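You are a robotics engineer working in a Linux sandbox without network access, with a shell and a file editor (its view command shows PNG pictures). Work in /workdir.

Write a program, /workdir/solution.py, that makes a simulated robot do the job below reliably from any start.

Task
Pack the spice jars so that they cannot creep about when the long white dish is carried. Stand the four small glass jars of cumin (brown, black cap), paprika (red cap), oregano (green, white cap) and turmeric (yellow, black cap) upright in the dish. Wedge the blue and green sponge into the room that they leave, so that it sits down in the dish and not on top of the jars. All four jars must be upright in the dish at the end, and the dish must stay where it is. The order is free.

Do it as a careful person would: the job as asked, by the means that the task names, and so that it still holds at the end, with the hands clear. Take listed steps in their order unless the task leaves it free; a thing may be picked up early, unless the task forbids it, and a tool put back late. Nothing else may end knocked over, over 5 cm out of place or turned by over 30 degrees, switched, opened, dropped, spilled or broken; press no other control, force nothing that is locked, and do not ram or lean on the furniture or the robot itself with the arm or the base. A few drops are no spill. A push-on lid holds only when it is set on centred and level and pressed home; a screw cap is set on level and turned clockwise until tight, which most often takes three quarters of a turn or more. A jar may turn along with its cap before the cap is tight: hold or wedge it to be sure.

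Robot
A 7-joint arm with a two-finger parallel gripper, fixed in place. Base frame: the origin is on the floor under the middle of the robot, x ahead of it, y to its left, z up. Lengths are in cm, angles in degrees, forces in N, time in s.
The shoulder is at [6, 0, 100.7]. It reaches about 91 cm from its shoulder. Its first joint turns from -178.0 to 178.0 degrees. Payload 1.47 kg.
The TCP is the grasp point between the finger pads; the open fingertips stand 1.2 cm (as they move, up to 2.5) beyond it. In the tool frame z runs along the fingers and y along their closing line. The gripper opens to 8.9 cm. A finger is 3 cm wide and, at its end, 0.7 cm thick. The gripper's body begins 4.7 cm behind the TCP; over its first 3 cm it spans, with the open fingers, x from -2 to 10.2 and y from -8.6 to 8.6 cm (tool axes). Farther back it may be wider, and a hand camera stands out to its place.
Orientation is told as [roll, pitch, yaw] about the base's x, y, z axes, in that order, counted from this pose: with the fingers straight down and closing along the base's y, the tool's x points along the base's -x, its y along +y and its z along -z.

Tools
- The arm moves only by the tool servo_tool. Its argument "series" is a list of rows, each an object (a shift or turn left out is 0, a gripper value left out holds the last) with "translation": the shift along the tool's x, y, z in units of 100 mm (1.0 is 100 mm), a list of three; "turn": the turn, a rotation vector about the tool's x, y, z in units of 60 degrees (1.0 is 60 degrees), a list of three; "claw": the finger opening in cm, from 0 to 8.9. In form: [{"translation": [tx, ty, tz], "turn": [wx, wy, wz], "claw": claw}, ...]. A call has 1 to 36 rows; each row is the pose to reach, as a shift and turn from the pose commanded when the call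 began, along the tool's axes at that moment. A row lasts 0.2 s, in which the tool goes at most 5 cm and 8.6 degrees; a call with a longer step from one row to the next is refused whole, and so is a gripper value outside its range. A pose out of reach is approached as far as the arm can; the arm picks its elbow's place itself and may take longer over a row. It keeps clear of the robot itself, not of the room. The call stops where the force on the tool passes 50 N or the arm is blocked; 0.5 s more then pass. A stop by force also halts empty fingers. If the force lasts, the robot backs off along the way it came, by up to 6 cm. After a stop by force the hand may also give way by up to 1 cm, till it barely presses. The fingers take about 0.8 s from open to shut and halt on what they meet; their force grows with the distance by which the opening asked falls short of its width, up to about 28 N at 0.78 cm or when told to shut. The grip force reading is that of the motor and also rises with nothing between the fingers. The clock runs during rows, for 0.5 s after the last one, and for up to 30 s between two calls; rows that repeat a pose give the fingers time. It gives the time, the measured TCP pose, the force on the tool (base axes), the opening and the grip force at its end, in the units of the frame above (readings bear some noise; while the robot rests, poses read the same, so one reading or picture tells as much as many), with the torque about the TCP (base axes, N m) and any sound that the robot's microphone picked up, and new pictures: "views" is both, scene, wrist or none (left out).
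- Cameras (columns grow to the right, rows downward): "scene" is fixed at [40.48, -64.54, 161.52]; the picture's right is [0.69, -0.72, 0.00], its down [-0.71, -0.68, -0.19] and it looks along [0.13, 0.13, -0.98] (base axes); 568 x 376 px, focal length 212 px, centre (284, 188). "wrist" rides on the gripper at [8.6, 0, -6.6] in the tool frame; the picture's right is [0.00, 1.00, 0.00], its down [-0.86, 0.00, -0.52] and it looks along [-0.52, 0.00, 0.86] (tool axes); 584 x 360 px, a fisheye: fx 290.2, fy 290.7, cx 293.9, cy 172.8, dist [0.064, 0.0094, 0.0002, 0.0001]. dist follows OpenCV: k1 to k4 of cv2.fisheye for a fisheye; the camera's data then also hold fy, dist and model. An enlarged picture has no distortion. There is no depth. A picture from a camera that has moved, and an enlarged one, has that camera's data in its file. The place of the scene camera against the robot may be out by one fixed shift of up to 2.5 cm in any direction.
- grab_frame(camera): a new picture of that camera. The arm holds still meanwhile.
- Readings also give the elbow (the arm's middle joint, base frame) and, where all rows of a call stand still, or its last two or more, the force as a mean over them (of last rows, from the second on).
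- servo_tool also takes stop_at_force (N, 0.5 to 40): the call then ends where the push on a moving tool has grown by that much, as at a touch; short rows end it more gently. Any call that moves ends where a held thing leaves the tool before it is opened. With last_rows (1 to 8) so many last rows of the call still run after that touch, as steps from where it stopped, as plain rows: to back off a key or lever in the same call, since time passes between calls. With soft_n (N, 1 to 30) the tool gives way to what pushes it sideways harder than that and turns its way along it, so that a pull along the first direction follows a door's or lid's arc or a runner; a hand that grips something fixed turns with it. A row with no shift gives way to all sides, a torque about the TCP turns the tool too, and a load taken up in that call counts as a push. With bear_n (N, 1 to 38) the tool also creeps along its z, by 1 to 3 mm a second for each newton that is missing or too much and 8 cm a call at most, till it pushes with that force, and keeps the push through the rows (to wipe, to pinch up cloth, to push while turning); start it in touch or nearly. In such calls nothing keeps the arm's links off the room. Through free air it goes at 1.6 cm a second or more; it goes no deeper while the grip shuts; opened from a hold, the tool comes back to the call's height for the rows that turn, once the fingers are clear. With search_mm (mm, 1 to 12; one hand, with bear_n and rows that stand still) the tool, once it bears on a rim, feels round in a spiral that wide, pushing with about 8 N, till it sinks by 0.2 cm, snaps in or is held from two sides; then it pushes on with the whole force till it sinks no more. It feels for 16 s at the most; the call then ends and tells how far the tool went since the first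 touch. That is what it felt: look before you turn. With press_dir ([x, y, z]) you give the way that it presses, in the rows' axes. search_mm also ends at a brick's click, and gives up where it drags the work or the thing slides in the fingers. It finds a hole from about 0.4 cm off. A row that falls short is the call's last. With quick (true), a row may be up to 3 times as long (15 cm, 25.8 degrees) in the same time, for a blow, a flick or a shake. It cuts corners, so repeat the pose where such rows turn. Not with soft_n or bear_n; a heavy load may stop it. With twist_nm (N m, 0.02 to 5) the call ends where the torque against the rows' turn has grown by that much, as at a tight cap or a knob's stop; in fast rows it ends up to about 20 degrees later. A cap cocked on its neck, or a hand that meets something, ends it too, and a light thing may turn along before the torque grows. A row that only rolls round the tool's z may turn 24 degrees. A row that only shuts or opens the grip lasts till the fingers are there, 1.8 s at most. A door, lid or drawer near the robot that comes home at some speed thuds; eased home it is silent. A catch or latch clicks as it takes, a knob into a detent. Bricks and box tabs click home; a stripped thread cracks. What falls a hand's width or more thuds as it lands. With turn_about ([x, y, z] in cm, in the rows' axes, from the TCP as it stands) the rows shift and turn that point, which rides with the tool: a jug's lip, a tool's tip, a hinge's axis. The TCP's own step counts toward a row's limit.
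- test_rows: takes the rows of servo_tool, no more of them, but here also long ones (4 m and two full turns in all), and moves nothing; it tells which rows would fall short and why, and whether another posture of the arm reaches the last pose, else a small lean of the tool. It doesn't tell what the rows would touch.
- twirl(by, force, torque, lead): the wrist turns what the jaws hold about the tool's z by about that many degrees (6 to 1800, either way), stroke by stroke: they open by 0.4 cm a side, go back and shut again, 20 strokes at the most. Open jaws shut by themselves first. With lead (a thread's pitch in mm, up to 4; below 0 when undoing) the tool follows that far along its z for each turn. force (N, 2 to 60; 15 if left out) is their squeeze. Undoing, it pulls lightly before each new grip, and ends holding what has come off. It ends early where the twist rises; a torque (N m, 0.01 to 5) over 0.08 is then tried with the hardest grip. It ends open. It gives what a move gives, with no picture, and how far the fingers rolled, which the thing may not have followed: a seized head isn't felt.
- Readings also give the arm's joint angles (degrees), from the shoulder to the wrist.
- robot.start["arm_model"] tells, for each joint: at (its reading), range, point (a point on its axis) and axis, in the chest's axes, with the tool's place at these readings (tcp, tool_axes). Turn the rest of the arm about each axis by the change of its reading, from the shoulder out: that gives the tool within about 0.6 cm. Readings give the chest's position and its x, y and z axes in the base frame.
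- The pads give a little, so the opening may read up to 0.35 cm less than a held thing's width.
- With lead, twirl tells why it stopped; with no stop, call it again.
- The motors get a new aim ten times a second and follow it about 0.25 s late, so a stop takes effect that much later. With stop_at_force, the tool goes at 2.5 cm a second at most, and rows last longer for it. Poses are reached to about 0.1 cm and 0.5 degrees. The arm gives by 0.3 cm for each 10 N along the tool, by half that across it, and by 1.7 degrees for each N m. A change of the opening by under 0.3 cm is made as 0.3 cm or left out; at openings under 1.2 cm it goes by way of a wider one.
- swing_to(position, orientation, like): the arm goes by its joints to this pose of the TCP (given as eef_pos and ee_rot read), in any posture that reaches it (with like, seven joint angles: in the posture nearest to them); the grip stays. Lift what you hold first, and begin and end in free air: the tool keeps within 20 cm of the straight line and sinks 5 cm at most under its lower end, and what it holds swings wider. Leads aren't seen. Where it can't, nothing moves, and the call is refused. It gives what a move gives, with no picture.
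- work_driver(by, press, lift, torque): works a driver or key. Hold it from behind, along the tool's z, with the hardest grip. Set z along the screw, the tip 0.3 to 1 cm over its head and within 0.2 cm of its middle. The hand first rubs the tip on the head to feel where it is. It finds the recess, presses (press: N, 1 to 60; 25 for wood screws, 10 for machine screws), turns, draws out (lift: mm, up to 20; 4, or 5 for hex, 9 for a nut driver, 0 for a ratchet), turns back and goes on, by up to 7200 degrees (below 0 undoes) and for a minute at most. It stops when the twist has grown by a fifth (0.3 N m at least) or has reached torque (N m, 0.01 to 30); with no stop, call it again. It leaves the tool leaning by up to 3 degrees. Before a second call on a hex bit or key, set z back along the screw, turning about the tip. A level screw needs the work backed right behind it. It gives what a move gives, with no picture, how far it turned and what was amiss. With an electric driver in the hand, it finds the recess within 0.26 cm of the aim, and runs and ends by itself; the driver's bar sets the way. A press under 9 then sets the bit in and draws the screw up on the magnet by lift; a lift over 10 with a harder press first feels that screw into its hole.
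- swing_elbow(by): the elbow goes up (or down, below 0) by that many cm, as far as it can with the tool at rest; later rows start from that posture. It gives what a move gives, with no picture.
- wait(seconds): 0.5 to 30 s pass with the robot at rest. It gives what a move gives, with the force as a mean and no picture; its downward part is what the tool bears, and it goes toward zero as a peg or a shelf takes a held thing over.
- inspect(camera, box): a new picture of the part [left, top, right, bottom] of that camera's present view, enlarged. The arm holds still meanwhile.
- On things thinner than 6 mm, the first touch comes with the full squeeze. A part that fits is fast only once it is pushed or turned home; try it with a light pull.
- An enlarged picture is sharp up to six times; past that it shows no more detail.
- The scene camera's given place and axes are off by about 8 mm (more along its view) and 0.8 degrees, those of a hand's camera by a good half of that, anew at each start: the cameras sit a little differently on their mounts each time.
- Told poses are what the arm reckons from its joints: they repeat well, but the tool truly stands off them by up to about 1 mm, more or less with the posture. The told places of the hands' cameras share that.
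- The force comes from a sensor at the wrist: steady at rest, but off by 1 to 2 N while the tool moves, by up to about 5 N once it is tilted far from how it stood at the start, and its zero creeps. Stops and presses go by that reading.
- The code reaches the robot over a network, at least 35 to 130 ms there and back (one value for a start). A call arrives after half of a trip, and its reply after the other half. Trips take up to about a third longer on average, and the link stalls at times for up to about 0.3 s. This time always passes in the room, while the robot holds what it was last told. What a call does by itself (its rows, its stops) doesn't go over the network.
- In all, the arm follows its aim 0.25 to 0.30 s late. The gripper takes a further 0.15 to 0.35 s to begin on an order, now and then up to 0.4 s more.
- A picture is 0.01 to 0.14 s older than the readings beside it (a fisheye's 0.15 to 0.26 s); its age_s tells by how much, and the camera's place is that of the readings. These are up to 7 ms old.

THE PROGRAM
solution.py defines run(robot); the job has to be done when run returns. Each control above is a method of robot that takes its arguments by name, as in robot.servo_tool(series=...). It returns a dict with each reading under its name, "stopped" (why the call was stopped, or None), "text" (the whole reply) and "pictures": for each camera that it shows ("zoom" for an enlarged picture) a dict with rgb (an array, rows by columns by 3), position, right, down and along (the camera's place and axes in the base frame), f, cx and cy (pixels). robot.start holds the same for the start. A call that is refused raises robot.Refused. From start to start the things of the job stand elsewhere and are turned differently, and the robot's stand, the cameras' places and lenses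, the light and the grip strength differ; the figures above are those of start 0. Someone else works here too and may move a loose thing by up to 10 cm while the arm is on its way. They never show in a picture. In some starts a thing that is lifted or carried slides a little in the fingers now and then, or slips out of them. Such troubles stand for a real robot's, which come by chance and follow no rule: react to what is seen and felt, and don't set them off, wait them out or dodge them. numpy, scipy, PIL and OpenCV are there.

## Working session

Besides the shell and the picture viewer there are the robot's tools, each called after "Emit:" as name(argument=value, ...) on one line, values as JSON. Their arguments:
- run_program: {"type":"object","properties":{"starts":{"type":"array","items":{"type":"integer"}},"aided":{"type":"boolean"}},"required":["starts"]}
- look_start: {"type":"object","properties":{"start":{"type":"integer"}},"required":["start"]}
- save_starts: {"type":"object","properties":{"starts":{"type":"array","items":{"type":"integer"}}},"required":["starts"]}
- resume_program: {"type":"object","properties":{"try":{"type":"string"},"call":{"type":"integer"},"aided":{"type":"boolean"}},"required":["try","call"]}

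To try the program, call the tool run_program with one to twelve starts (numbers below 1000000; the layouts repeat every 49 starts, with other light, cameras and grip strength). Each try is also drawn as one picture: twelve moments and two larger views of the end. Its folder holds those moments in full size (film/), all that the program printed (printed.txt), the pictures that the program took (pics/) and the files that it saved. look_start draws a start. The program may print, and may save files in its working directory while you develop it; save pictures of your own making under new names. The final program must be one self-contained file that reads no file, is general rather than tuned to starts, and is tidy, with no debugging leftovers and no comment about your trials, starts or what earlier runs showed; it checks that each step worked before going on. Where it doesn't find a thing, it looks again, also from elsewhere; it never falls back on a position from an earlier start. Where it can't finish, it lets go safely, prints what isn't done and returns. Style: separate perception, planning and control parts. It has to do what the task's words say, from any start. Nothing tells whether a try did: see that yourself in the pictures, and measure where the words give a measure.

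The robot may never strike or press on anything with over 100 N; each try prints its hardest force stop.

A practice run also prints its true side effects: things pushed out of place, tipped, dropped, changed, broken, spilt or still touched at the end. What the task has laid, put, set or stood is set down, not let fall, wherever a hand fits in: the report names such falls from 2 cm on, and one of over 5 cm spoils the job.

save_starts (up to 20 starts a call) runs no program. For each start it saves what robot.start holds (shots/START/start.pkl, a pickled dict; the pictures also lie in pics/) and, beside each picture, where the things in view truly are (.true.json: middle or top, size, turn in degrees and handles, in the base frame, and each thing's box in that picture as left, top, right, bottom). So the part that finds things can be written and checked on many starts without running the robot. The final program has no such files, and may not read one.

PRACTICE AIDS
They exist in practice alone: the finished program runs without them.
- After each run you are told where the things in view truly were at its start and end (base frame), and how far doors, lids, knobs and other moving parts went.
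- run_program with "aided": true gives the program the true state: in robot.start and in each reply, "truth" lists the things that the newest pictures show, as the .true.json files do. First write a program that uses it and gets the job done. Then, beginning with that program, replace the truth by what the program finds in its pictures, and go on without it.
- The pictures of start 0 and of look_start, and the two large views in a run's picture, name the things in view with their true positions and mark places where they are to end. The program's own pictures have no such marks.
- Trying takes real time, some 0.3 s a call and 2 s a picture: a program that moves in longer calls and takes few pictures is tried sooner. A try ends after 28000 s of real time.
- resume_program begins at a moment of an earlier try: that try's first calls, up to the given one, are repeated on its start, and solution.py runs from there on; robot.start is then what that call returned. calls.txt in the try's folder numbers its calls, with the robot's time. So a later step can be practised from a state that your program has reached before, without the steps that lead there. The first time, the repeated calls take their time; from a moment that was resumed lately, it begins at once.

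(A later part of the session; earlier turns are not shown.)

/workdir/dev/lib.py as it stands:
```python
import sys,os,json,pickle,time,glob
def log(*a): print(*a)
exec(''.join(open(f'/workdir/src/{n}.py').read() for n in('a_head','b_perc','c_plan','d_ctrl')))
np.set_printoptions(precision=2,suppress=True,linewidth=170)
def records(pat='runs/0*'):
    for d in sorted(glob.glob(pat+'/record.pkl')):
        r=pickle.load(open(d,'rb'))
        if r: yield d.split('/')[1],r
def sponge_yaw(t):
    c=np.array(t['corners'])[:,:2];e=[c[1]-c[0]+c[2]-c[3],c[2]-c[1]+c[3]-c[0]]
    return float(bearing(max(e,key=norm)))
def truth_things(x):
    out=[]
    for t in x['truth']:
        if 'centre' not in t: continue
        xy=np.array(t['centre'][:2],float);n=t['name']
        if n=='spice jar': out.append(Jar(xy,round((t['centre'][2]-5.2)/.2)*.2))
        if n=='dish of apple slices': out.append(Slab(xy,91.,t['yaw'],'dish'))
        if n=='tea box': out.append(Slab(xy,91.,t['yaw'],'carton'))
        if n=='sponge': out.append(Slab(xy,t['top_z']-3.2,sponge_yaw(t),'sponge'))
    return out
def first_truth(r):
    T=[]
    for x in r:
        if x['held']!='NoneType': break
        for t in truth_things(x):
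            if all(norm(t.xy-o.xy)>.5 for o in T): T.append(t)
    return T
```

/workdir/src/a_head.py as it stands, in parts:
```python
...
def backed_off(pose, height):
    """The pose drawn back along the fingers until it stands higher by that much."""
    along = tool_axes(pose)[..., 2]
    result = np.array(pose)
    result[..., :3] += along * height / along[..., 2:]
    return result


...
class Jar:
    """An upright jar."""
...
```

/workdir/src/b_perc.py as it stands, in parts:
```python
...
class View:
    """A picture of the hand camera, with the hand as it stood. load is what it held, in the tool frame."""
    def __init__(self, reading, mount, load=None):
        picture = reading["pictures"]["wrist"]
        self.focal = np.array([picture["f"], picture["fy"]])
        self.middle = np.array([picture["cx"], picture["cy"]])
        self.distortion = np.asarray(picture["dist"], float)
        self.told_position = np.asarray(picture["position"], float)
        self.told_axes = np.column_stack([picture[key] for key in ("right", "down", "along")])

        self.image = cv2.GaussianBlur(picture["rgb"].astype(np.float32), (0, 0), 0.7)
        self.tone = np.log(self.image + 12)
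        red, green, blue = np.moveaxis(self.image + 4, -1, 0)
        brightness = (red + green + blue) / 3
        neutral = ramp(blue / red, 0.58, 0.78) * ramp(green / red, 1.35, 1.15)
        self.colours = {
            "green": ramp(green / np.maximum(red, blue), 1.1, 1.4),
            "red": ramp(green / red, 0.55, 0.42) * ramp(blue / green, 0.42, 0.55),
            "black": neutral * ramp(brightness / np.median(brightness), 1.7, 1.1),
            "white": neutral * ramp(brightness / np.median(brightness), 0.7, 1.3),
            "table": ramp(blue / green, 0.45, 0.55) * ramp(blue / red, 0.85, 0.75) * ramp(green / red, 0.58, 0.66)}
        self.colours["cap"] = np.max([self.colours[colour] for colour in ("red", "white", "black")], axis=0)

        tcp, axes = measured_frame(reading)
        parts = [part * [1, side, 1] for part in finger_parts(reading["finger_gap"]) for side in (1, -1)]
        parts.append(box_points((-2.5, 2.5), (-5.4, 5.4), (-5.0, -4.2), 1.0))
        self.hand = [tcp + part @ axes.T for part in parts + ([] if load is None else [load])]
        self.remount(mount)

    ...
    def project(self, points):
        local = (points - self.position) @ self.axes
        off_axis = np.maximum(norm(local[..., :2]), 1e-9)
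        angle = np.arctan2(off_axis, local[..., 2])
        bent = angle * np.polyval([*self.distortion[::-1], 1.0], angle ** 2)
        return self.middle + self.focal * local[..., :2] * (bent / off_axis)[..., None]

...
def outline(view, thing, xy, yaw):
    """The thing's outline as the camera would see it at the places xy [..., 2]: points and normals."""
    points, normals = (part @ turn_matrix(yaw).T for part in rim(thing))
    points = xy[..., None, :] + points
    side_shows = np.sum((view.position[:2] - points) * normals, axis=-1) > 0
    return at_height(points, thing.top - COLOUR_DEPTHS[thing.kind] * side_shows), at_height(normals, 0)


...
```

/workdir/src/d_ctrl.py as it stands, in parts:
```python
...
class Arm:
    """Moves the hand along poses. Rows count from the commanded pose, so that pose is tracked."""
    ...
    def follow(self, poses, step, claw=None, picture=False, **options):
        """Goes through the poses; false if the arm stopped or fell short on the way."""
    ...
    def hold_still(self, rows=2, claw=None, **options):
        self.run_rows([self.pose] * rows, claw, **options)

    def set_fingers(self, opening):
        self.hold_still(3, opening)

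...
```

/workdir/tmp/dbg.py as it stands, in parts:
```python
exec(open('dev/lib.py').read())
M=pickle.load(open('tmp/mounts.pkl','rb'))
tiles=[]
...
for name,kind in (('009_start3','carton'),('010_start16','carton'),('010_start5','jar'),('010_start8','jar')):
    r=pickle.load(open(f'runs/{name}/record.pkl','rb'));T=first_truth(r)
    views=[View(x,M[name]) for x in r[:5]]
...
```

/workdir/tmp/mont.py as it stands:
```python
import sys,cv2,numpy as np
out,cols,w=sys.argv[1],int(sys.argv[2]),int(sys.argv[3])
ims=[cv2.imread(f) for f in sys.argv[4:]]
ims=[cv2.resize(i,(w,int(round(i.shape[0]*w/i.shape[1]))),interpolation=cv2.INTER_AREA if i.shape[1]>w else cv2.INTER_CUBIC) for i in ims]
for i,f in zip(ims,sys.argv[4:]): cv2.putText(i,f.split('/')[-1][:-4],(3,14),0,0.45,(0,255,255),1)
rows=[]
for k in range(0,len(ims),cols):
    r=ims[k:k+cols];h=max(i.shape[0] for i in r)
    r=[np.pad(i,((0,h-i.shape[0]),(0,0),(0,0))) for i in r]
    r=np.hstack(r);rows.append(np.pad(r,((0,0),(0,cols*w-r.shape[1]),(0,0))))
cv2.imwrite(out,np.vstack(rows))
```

View /workdir/tmp/m.png

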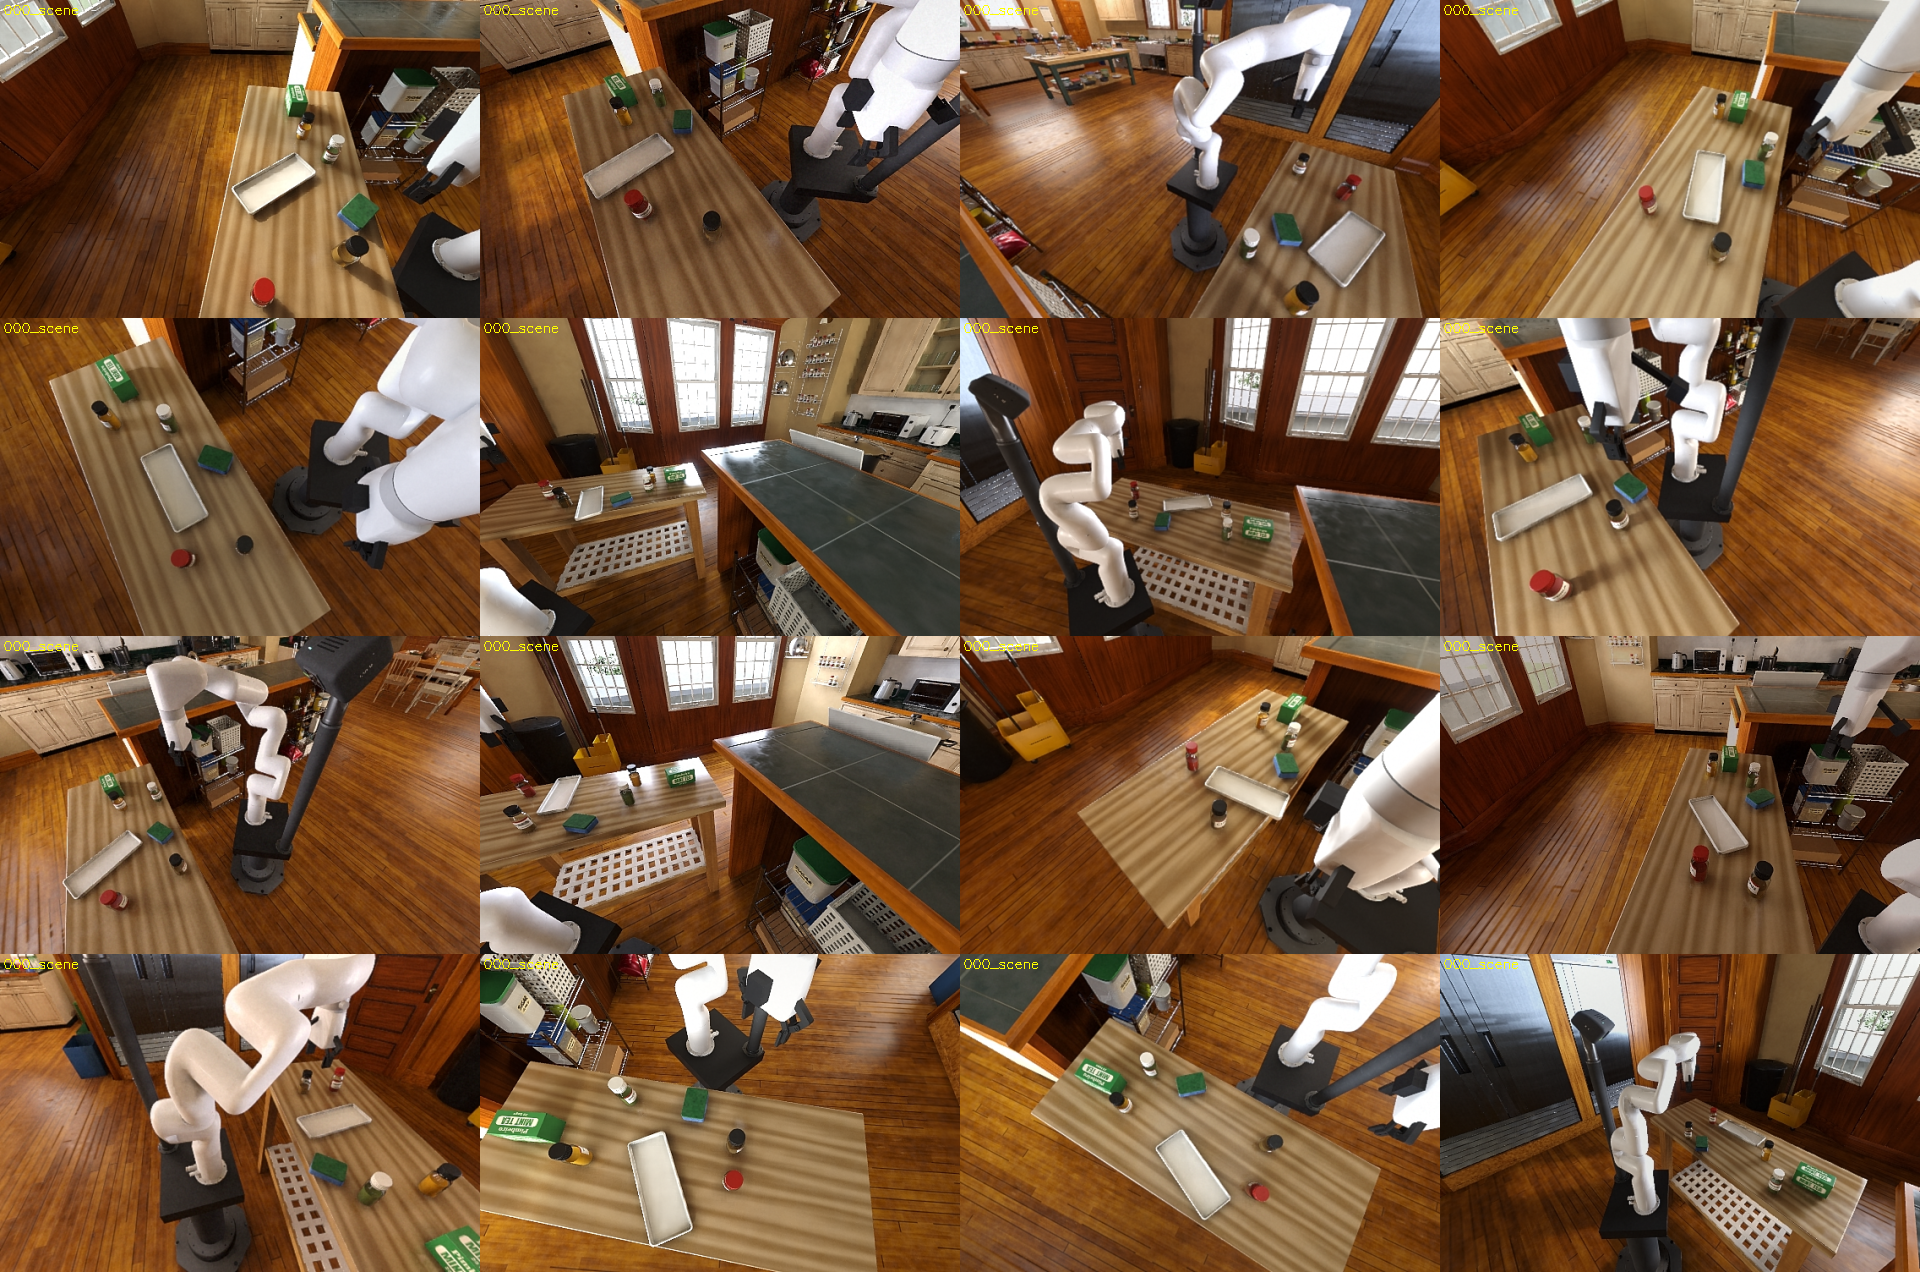

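```bash
cd /workdir && ls runs/010_start5/pics | head -30; python tmp/mont.py tmp/m.png 3 584 $(ls runs/010_start5/pics/*wrist.png | sed -n 2,13p); cat runs/010_start5/calls.txt | cut -c1-150 | tail -22; tail -22 runs/010_start5/printed.txt
```

```text
000_scene.json
000_scene.png
000_wrist.json
000_wrist.png
003_wrist.json
003_wrist.png
005_wrist.json
005_wrist.png
006_wrist.json
006_wrist.png
007_wrist.json
007_wrist.png
009_wrist.json
009_wrist.png
010_wrist.json
010_wrist.png
012_wrist.json
012_wrist.png
013_wrist.json
013_wrist.png
015_wrist.json
015_wrist.png
016_wrist.json
016_wrist.png
018_wrist.json
018_wrist.png
019_wrist.json
019_wrist.png
021_wrist.json
021_wrist.png
58 146.8 s servo_tool
59 150.0 s servo_tool
60 150.8 s servo_tool
61 154.2 s servo_tool
62 155.5 s servo_tool
63 156.7 s servo_tool
64 158.2 s servo_tool
65 159.6 s servo_tool
66 161.8 s servo_tool
67 164.3 s servo_tool
68 170.7 s servo_tool
69 172.4 s servo_tool
70 174.0 s servo_tool
71 176.5 s servo_tool
72 179.5 s servo_tool
73 180.3 s servo_tool
74 185.6 s servo_tool
75 187.1 s servo_tool
76 188.2 s servo_tool
77 189.8 s servo_tool
78 191.5 s servo_tool
79 195.7 s servo_tool
   in hand [-0.26 -0.04  2.47] tilt 0 z 100.4
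carried 4.56 [-0.1, 0.1, -0.9] None
lowered -0.01 stopped in row 13: the force on the tool changed by as much as was asked; the commanded pose now lies on the row's line, as far along as the tool got [-0.2, 0.0, 1.1]
slid [0.1, 0.0, -1.0] [0.0, 0.03, 0.0] None
   in hand [-0.22 -0.01  2.42] tilt 1 z 96.7
lowered 0.01 stopped in row 4: the force on the tool changed by as much as was asked; the commanded pose now lies on the row's line, as far along as the tool got [0.2, 0.1, 0.7]
   dish moved [0. 0.] 0.0 jars [(-10.6, -2.5), (-10.5, 2.5), (-4.7, -2.5), (-5.9, 2.5)]
== wedge Slab [ 52.3  19.5  94.2 350.    0. ] [ 61.8  27.4  94.6 275.5   0. ]
gripped 5.2 6.1
   sponge in hand [-1.99 -0.04  2.06] yaw 0.2 top 96.3 z 94.6
lifted 5.16 [0.2, 0.1, 0.2] None
   sponge in hand [-1.94 -0.    2.03] yaw -0.2 top 96.3 z 94.6
carried 5.16 [0.2, -0.2, 0.4] None
lowered 0.24 stopped in row 12: the force on the tool changed by as much as was asked; the commanded pose now lies on the row's line, as far along as the tool got [0.3, 0.2, 2.2]
slid [0.8, -1.4, 2.4] [0.02, 0.02, 0.03] None
   sponge in hand [-1.86 -0.01  1.84] yaw 1.4 top 94.6 z 93.0
lowered 0.08 stopped in row 4: the force on the tool changed by as much as was asked; the commanded pose now lies on the row's line, as far along as the tool got [0.3, -1.3, 3.6]
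   dish moved [0. 0.] 0.0 jars [(-10.6, -2.5), (-10.5, 2.5), (-5.7, -2.5), (-5.9, 2.5)]
   sponge [ 1.08 -0.54] -35.0 106.4
MOVED sponge [62.3 29.4] -> [68.6 26.2] 7.1 tcp [56.79, 27.5, 112.43] t 195.7
   dish moved [0. 0.] 0.0 jars [(-10.6, -2.5), (-10.5, 2.5), (-5.7, -2.5), (-5.9, 2.5)]
   sponge [ 7.53 -3.42] 57.4 96.4
```

View /workdir/tmp/m.png

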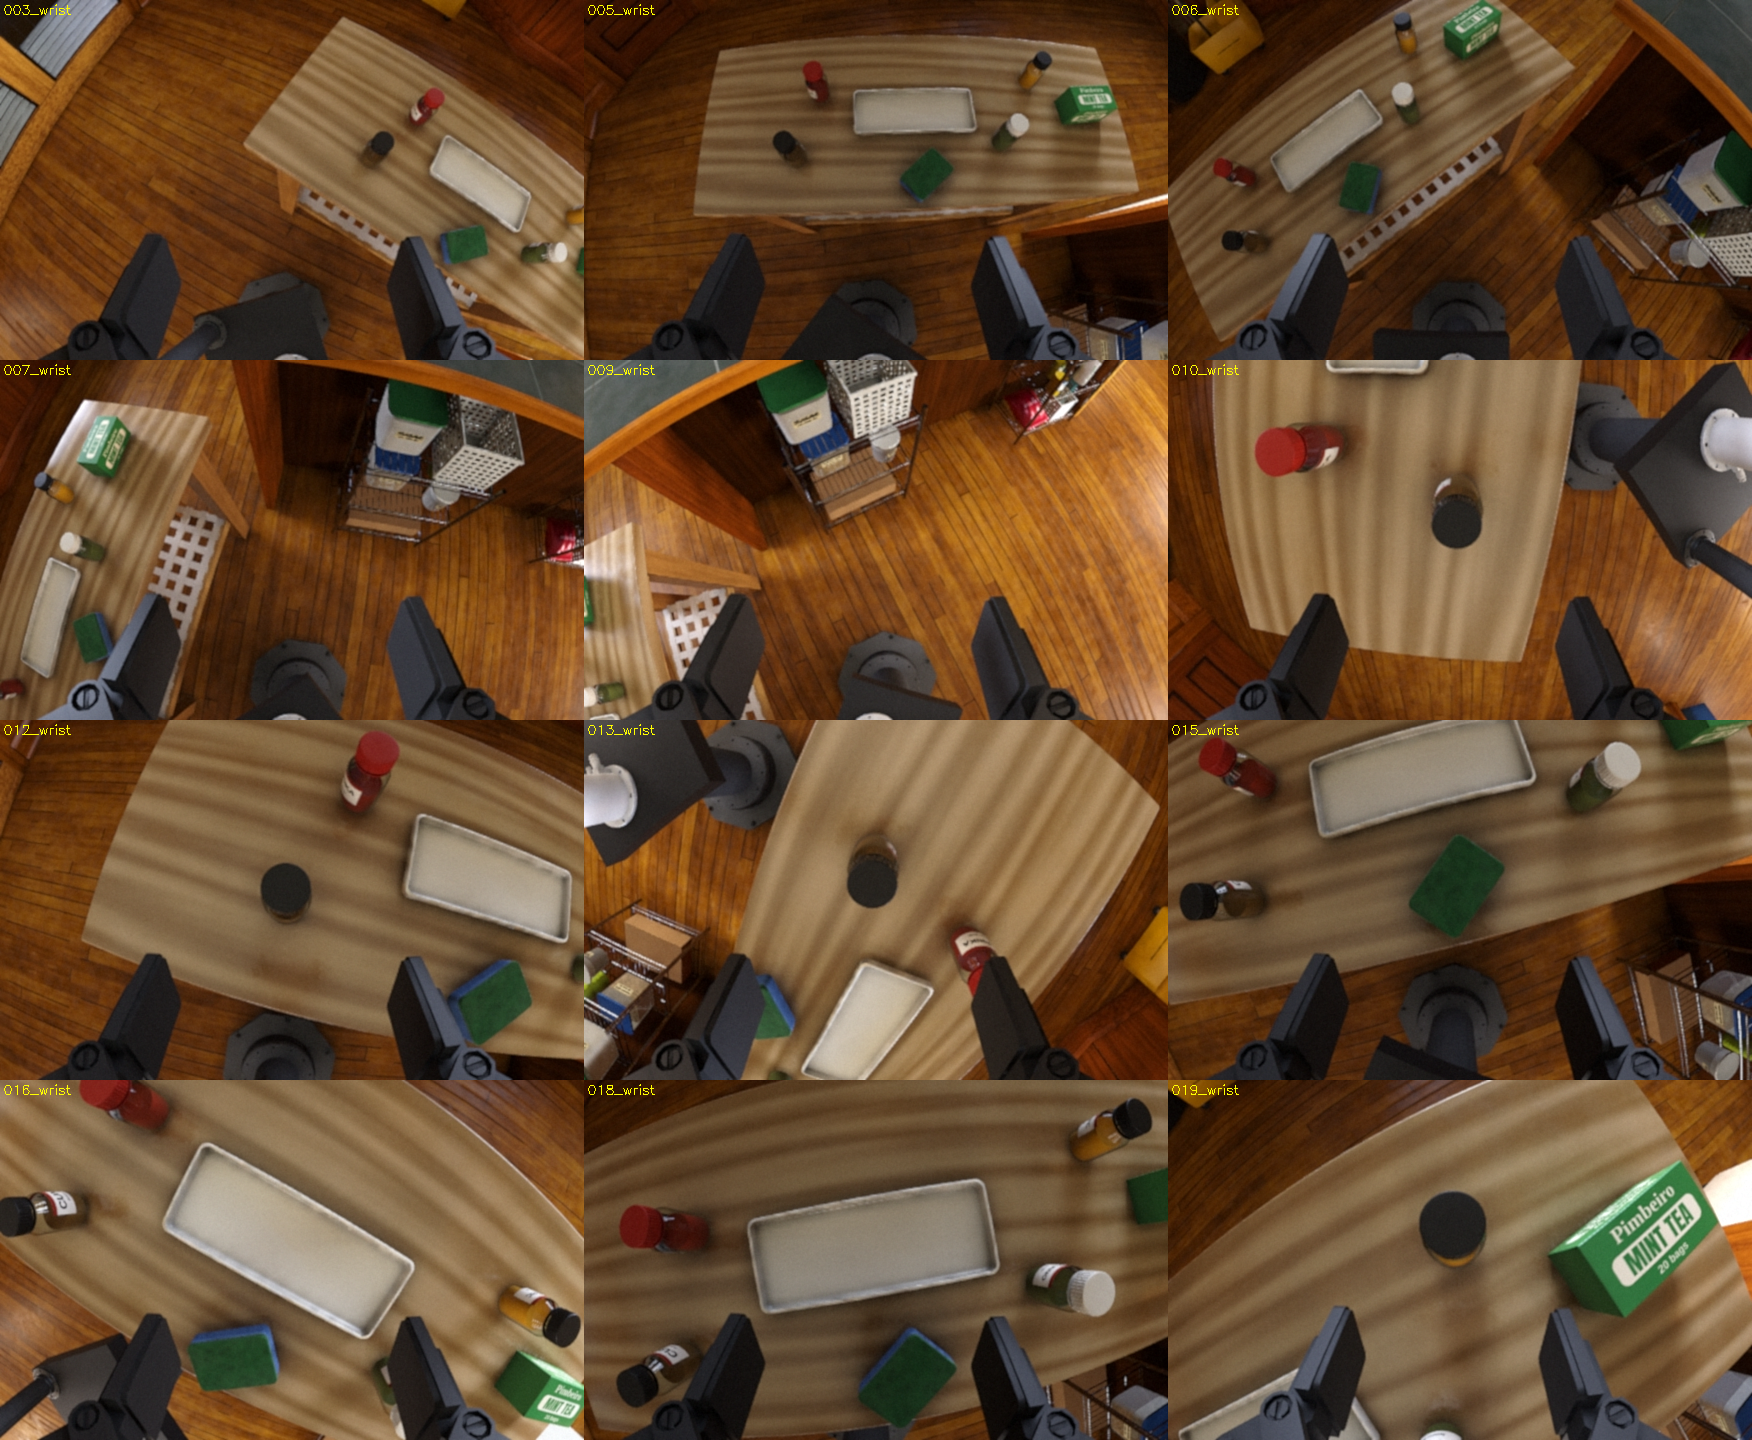

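```bash
cd /workdir && ls runs/010_start5/pics/*wrist.png | tail -6; python tmp/mont.py tmp/m.png 3 584 $(ls runs/010_start5/pics/*wrist.png | tail -3) $(ls runs/010_start7/pics/*wrist.png | tail -3) $(ls runs/010_start1/pics/*wrist.png | tail -3); grep -A12 "== wedge" runs/010_start{0,1,7,8,10,11,16}/printed.txt | grep -E "wedge|slid|lowered|gripped" | cut -c1-110
```

```text
runs/010_start5/pics/090_wrist.png
runs/010_start5/pics/092_wrist.png
runs/010_start5/pics/094_wrist.png
runs/010_start5/pics/097_wrist.png
runs/010_start5/pics/102_wrist.png
runs/010_start5/pics/103_wrist.png
runs/010_start0/printed.txt:== wedge Slab [  14.9  -46.3   94.2 -160.5    0. ] [ 36.7 -54.   94.6 214.5   0. ]
runs/010_start0/printed.txt-gripped 5.2 5.5
runs/010_start0/printed.txt-lowered 0.22 stopped in row 13: the force on the tool changed by as much as was as
runs/010_start0/printed.txt-slid [-0.6, -1.2, 1.4] [-0.01, 0.03, 0.01] None
runs/010_start0/printed.txt-lowered 0.11 stopped in row 4: the force on the tool changed by as much as was ask
runs/010_start1/printed.txt:== wedge Slab [37.2 23.9 94.2 85.5  0. ] [ 59.2  33.3  94.6 113.5   0. ]
runs/010_start1/printed.txt-gripped 5.24 5.6
runs/010_start1/printed.txt-lowered 0.26 stopped in row 12: the force on the tool changed by as much as was as
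runs/010_start1/printed.txt-slid [0.4, 1.7, 1.9] [-0.07, 0.08, -0.01] None
runs/010_start1/printed.txt-lowered 0.11 stopped in row 5: the force on the tool changed by as much as was ask
runs/010_start7/printed.txt:== wedge Slab [33.9 14.1 94.2 57.1  0. ] [ 48.9  21.5  94.6 124.5   0. ]
runs/010_start7/printed.txt-gripped 5.16 6.4
runs/010_start7/printed.txt-lowered 0.26 stopped in row 11: the force on the tool changed by as much as was as
runs/010_start7/printed.txt-slid [-1.1, 1.3, 1.7] [0.0, 0.03, 0.02] None
runs/010_start7/printed.txt-lowered 0.08 stopped in row 4: the force on the tool changed by as much as was ask
runs/010_start8/printed.txt:== wedge Slab [ 21.2  25.6  94.2 144.4   0. ] [50.5 32.7 94.6  7.5  0. ]
runs/010_start8/printed.txt-gripped 5.29 5.7
runs/010_start8/printed.txt-lowered 0.24 stopped in row 12: the force on the tool changed by as much as was as
runs/010_start8/printed.txt-slid [1.7, 0.6, 2.3] [0.03, -0.03, 0.03] None
runs/010_start8/printed.txt-lowered 0.11 stopped in row 5: the force on the tool changed by as much as was ask
runs/010_start10/printed.txt:== wedge Slab [36.3 15.  94.2 99.   0. ] [51.2 38.7 94.6  1.5  0. ]
runs/010_start10/printed.txt-gripped 5.18 5.8
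runs/010_start10/printed.txt-lowered 0.22 stopped in row 12: the force on the tool changed by as much as was a
runs/010_start10/printed.txt-slid [1.3, 0.4, 1.2] [-0.03, -0.04, 0.02] None
runs/010_start10/printed.txt-lowered 0.09 stopped in row 4: the force on the tool changed by as much as was as
runs/010_start11/printed.txt:== wedge Slab [ 48.1 -14.1  94.2 307.8   0. ] [ 55.    5.   94.6 -26.5   0. ]
runs/010_start11/printed.txt-gripped 5.24 5.2
runs/010_start11/printed.txt-lowered 0.23 stopped in row 12: the force on the tool changed by as much as was a
runs/010_start11/printed.txt-slid [1.5, -1.1, 2.4] [0.08, 0.0, 0.03] None
runs/010_start11/printed.txt-lowered 0.08 stopped in row 5: the force on the tool changed by as much as was as
runs/010_start16/printed.txt:== wedge Slab [35.5 24.4 94.2 83.3  0. ] [ 60.9  30.5  94.6 -82.5   0. ]
runs/010_start16/printed.txt-gripped 5.2 5.4
runs/010_start16/printed.txt-lowered 0.21 stopped in row 12: the force on the tool changed by as much as was a
runs/010_start16/printed.txt-slid [0.8, -1.2, 1.5] [-0.02, 0.0, 0.01] None
runs/010_start16/printed.txt-lowered 0.11 stopped in row 4: the force on the tool changed by as much as was as
```

View /workdir/tmp/m.png

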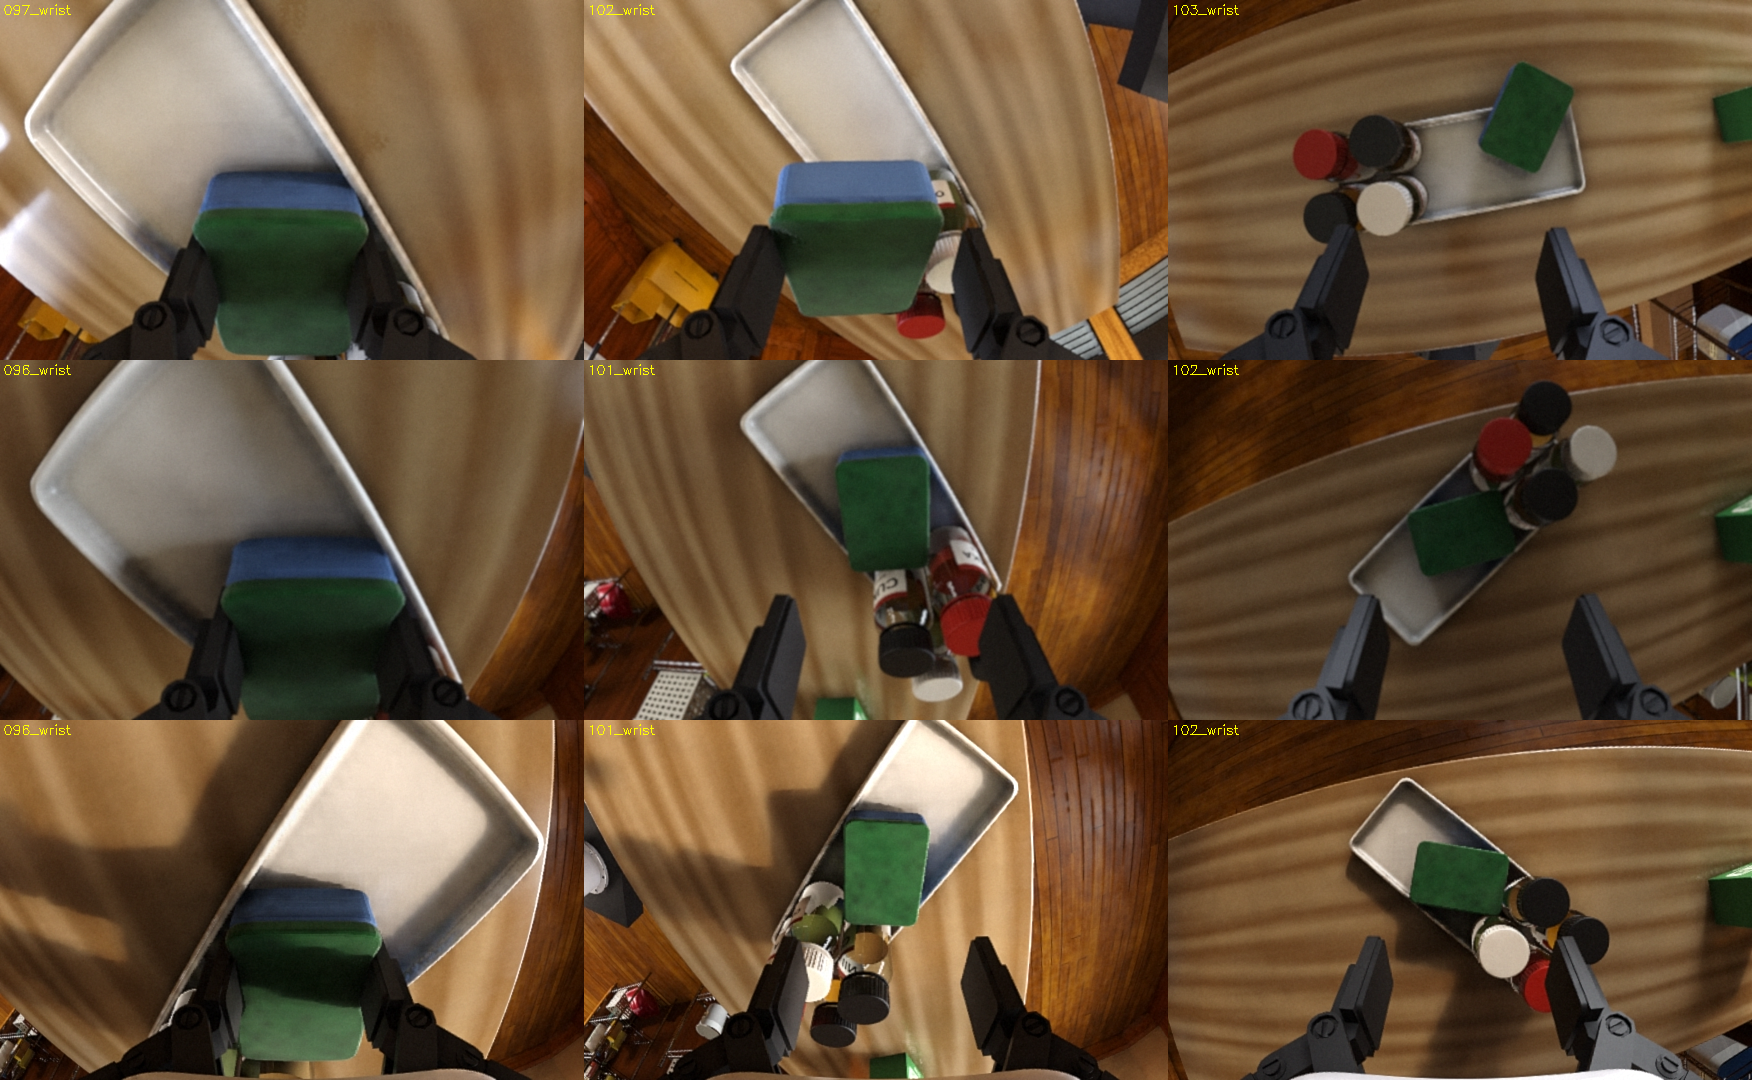

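```bash
cd /workdir && cp solution.py dev/solution_aided_old.py && cat > dev/e7.py <<'E'

def log(*a): print(*a)
def sp(rep):
    for t in rep.get('truth',[]):
        if t['name']=='sponge' and 'centre' in t: return t['centre'],t['top_z']
def run(robot):
    arm=Arm(robot)
    def st(tag):
        arm.hold_still(2,views='wrist');r=arm.reading
        print(tag,r['finger_gap'],r['finger_force'],r['ft_force'],r['ft_torque'],sp(r))
    st('held')
    for g in (6.6,7.3,8.0,8.9):
        arm.set_fingers(g);st(f'open {g}')
    for k in range(4):
        arm.follow([backed_off(arm.pose,1.0)],0.5);st(f'up {k+1}')
E
cat src/a_head.py src/d_ctrl.py dev/e7.py > solution.py
```

```text
(no output)
```

Emit:
resume_program(try="010_start5", call=75, aided=true)

```text
start 5: the program ran to its end; ended at 207 s after 17 calls; force stops 0; side effects: none; picture: runs/011_start5/film.png
truly, at the start (base frame, cm): spice jar middle [52.3, 49.4, 96.2], turned -131.0 degrees; slice dish top [61.2, 29.9, 91.4], turned 129.0 degrees; spice jar middle [85.8, 12.6, 96.2], turned 134.0 degrees; spice jar middle [37.6, 43.7, 96.2], turned 137.0 degrees; spice jar middle [66.9, 10.6, 96.2], turned 129.0 degrees; sponge middle [50.3, 19.8, 92.6]; dish of apple slices middle [61.2, 29.9, 91.8], turned 129.0 degrees; lid middle [37.6, 43.7, 100.8], turned 137.0 degrees; lid middle [52.3, 49.4, 100.8], turned -131.0 degrees
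truly, at the end (base frame, cm): spice jar middle [56.5, 39.7, 96.6], turned -155.0 degrees; slice dish top [61.2, 29.9, 91.4], turned 129.0 degrees; spice jar middle [52.6, 36.5, 96.6], turned 164.0 degrees; spice jar middle [59.6, 35.9, 96.6], turned 75.0 degrees; spice jar middle [55.6, 32.9, 96.6], turned 68.0 degrees; sponge middle [61.8, 29.1, 93.0]; dish of apple slices middle [61.2, 29.9, 91.8], turned 129.0 degrees; lid middle [55.6, 32.9, 101.2], turned 68.0 degrees; lid middle [59.6, 35.9, 101.2], turned 75.0 degrees; lid middle [52.6, 36.5, 101.2], turned 164.0 degrees; lid middle [56.5, 39.7, 101.2], turned -155.0 degrees; lattice table middle [64.2, 27.1, 45.5], turned -51.0 degrees; tea box middle [88.6, -3.0, 94.8], turned -45.0 degrees
held 5.2 5.6 [0.7, -1.0, 3.5] [0.02, 0.01, 0.03] ([61.6, 29.2, 93.0], 94.6)
open 6.6 6.64 0.2 [0.5, -0.1, 1.1] [0.02, 0.01, 0.03] ([61.6, 29.2, 93.0], 94.6)
open 7.3 7.32 0.2 [0.1, -0.1, 0.4] [0.02, 0.02, 0.02] ([61.8, 29.1, 93.0], 94.6)
open 8.0 8.04 0.0 [0.2, -0.1, 0.3] [0.02, 0.03, 0.02] ([61.8, 29.1, 93.0], 94.6)
open 8.9 8.88 0.0 [0.2, 0.0, 0.4] [0.01, 0.02, 0.02] ([61.8, 29.1, 93.0], 94.6)
up 1 8.88 0.1 [0.3, -0.1, 0.5] [0.01, 0.05, 0.0] ([61.8, 29.1, 93.0], 94.6)
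up 2 8.88 0.0 [0.2, 0.0, 0.3] [0.01, 0.03, 0.02] ([61.8, 29.1, 93.0], 94.6)
up 3 8.88 0.1 [0.1, 0.0, 0.3] [0.01, 0.02, 0.01] ([61.8, 29.1, 93.0], 94.6)
up 4 8.88 0.0 [0.0, 0.1, 0.3] [0.0, 0.0, 0.0] ([61.8, 29.1, 93.0], 94.6)
```

```bash
cd /workdir && cat > dev/e7.py <<'E'

def log(*a): print(*a)
def sp(rep):
    for t in rep.get('truth',[]):
        if t['name']=='sponge' and 'centre' in t: return t['centre'],t['top_z']
def run(robot):
    arm=Arm(robot)
    def st(tag):
        arm.hold_still(2,views='wrist');r=arm.reading
        print(tag,r['finger_gap'],r['finger_force'],r['ft_force'],r['ft_torque'],sp(r),r['eef_pos'])
    st('opened')
    for k in range(4):
        arm.follow([backed_off(arm.pose,1.0)],1.0);st(f'up {k+1}')
    arm.set_fingers(8.9);st('wide')
    arm.follow([backed_off(arm.pose,3.0)],1.0);st(f'up')
E
cat src/a_head.py src/d_ctrl.py dev/e7.py > solution.py
```

```text
(no output)
```

Emit:
resume_program(try="010_start5", call=76, aided=true)

```text
start 5: the program ran to its end; ended at 202 s after 13 calls; force stops 0; side effects: none; picture: runs/012_start5/film.png
truly, at the start (base frame, cm): spice jar middle [52.3, 49.4, 96.2], turned -131.0 degrees; slice dish top [61.2, 29.9, 91.4], turned 129.0 degrees; spice jar middle [85.8, 12.6, 96.2], turned 134.0 degrees; spice jar middle [37.6, 43.7, 96.2], turned 137.0 degrees; spice jar middle [66.9, 10.6, 96.2], turned 129.0 degrees; sponge middle [50.3, 19.8, 92.6]; dish of apple slices middle [61.2, 29.9, 91.8], turned 129.0 degrees; lid middle [37.6, 43.7, 100.8], turned 137.0 degrees; lid middle [52.3, 49.4, 100.8], turned -131.0 degrees
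truly, at the end (base frame, cm): spice jar middle [56.5, 39.7, 96.6], turned -155.0 degrees; slice dish top [61.2, 29.9, 91.4], turned 129.0 degrees; spice jar middle [52.6, 36.5, 96.6], turned 164.0 degrees; spice jar middle [59.6, 35.9, 96.6], turned 75.0 degrees; spice jar middle [55.6, 32.9, 96.6], turned 68.0 degrees; sponge middle [63.3, 27.2, 93.5]; dish of apple slices middle [61.2, 29.9, 91.8], turned 129.0 degrees; lid middle [55.6, 32.9, 101.2], turned 68.0 degrees; lid middle [59.6, 35.9, 101.2], turned 75.0 degrees; lid middle [52.6, 36.5, 101.2], turned 164.0 degrees; lid middle [56.5, 39.7, 101.2], turned -155.0 degrees; lattice table middle [64.2, 27.1, 45.5], turned -51.0 degrees; tea box middle [88.6, -3.0, 94.8], turned -45.0 degrees
opened 7.32 0.0 [0.3, 0.0, 0.3] [0.02, 0.04, 0.01] ([61.8, 29.1, 93.0], 94.6) [61.74, 27.41, 94.51]
up 1 7.32 0.0 [0.2, -0.2, 0.4] [0.03, 0.03, 0.01] ([61.8, 29.1, 93.0], 94.6) [61.73, 27.41, 95.52]
up 2 7.32 0.0 [0.2, 0.1, 0.2] [-0.01, 0.06, 0.02] ([61.8, 29.1, 93.5], 95.4) [61.7, 27.4, 96.52]
up 3 7.32 0.0 [0.0, 0.0, 0.2] [0.02, 0.02, 0.01] ([61.8, 28.9, 94.1], 96.7) [61.69, 27.45, 97.49]
up 4 7.32 0.0 [0.0, 0.0, 0.4] [0.01, 0.03, 0.01] ([62.0, 28.7, 94.5], 97.6) [61.73, 27.4, 98.53]
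wide 8.88 0.1 [0.0, 0.1, 0.5] [-0.01, 0.03, 0.02] ([62.7, 28.3, 94.8], 98.1) [61.71, 27.38, 98.53]
up 8.88 0.0 [0.2, 0.1, 0.5] [-0.01, 0.02, 0.02] ([63.3, 27.2, 93.5], 95.6) [61.72, 27.38, 101.49]
```

```bash
cd /workdir && cat > tmp/held.py <<'E'
exec(open('dev/lib.py').read())
M=pickle.load(open('tmp/mounts.pkl','rb'))
tiles=[]
for name in ('010_start7','010_start10','010_start16','010_start11'):
    r=pickle.load(open(f'runs/{name}/record.pkl','rb'))
    idx=[i for i in range(1,len(r)) if r[i]['held']=='Jar' and r[i-1]['held']!='Jar']
    i=idx[len(tiles)//4%len(idx)]
    for x in r[i-1:i+3]:
        v=View(x,M[name]);im=np.ascontiguousarray(x['pictures']['wrist']['rgb']).copy()
        for t in x['truth']:
            if t['name']=='spice jar' and 'centre' in t:
                j=Jar(np.array(t['centre'][:2]),t['centre'][2]-5.2)
                for p in v.project(outline(v,j,j.xy,0)[0]): cv2.circle(im,tuple(p.astype(int).tolist()),1,(255,0,255),-1)
        cv2.putText(im,f"{name} {np.round(x['ee_rot'])}",(3,14),0,.5,(255,255,0));tiles.append(cv2.resize(im,(480,296)))
cv2.imwrite('tmp/m.png',np.vstack([np.hstack(tiles[i:i+4]) for i in range(0,len(tiles),4)])[...,::-1])
E
python tmp/held.py
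```

```text
(no output)
```

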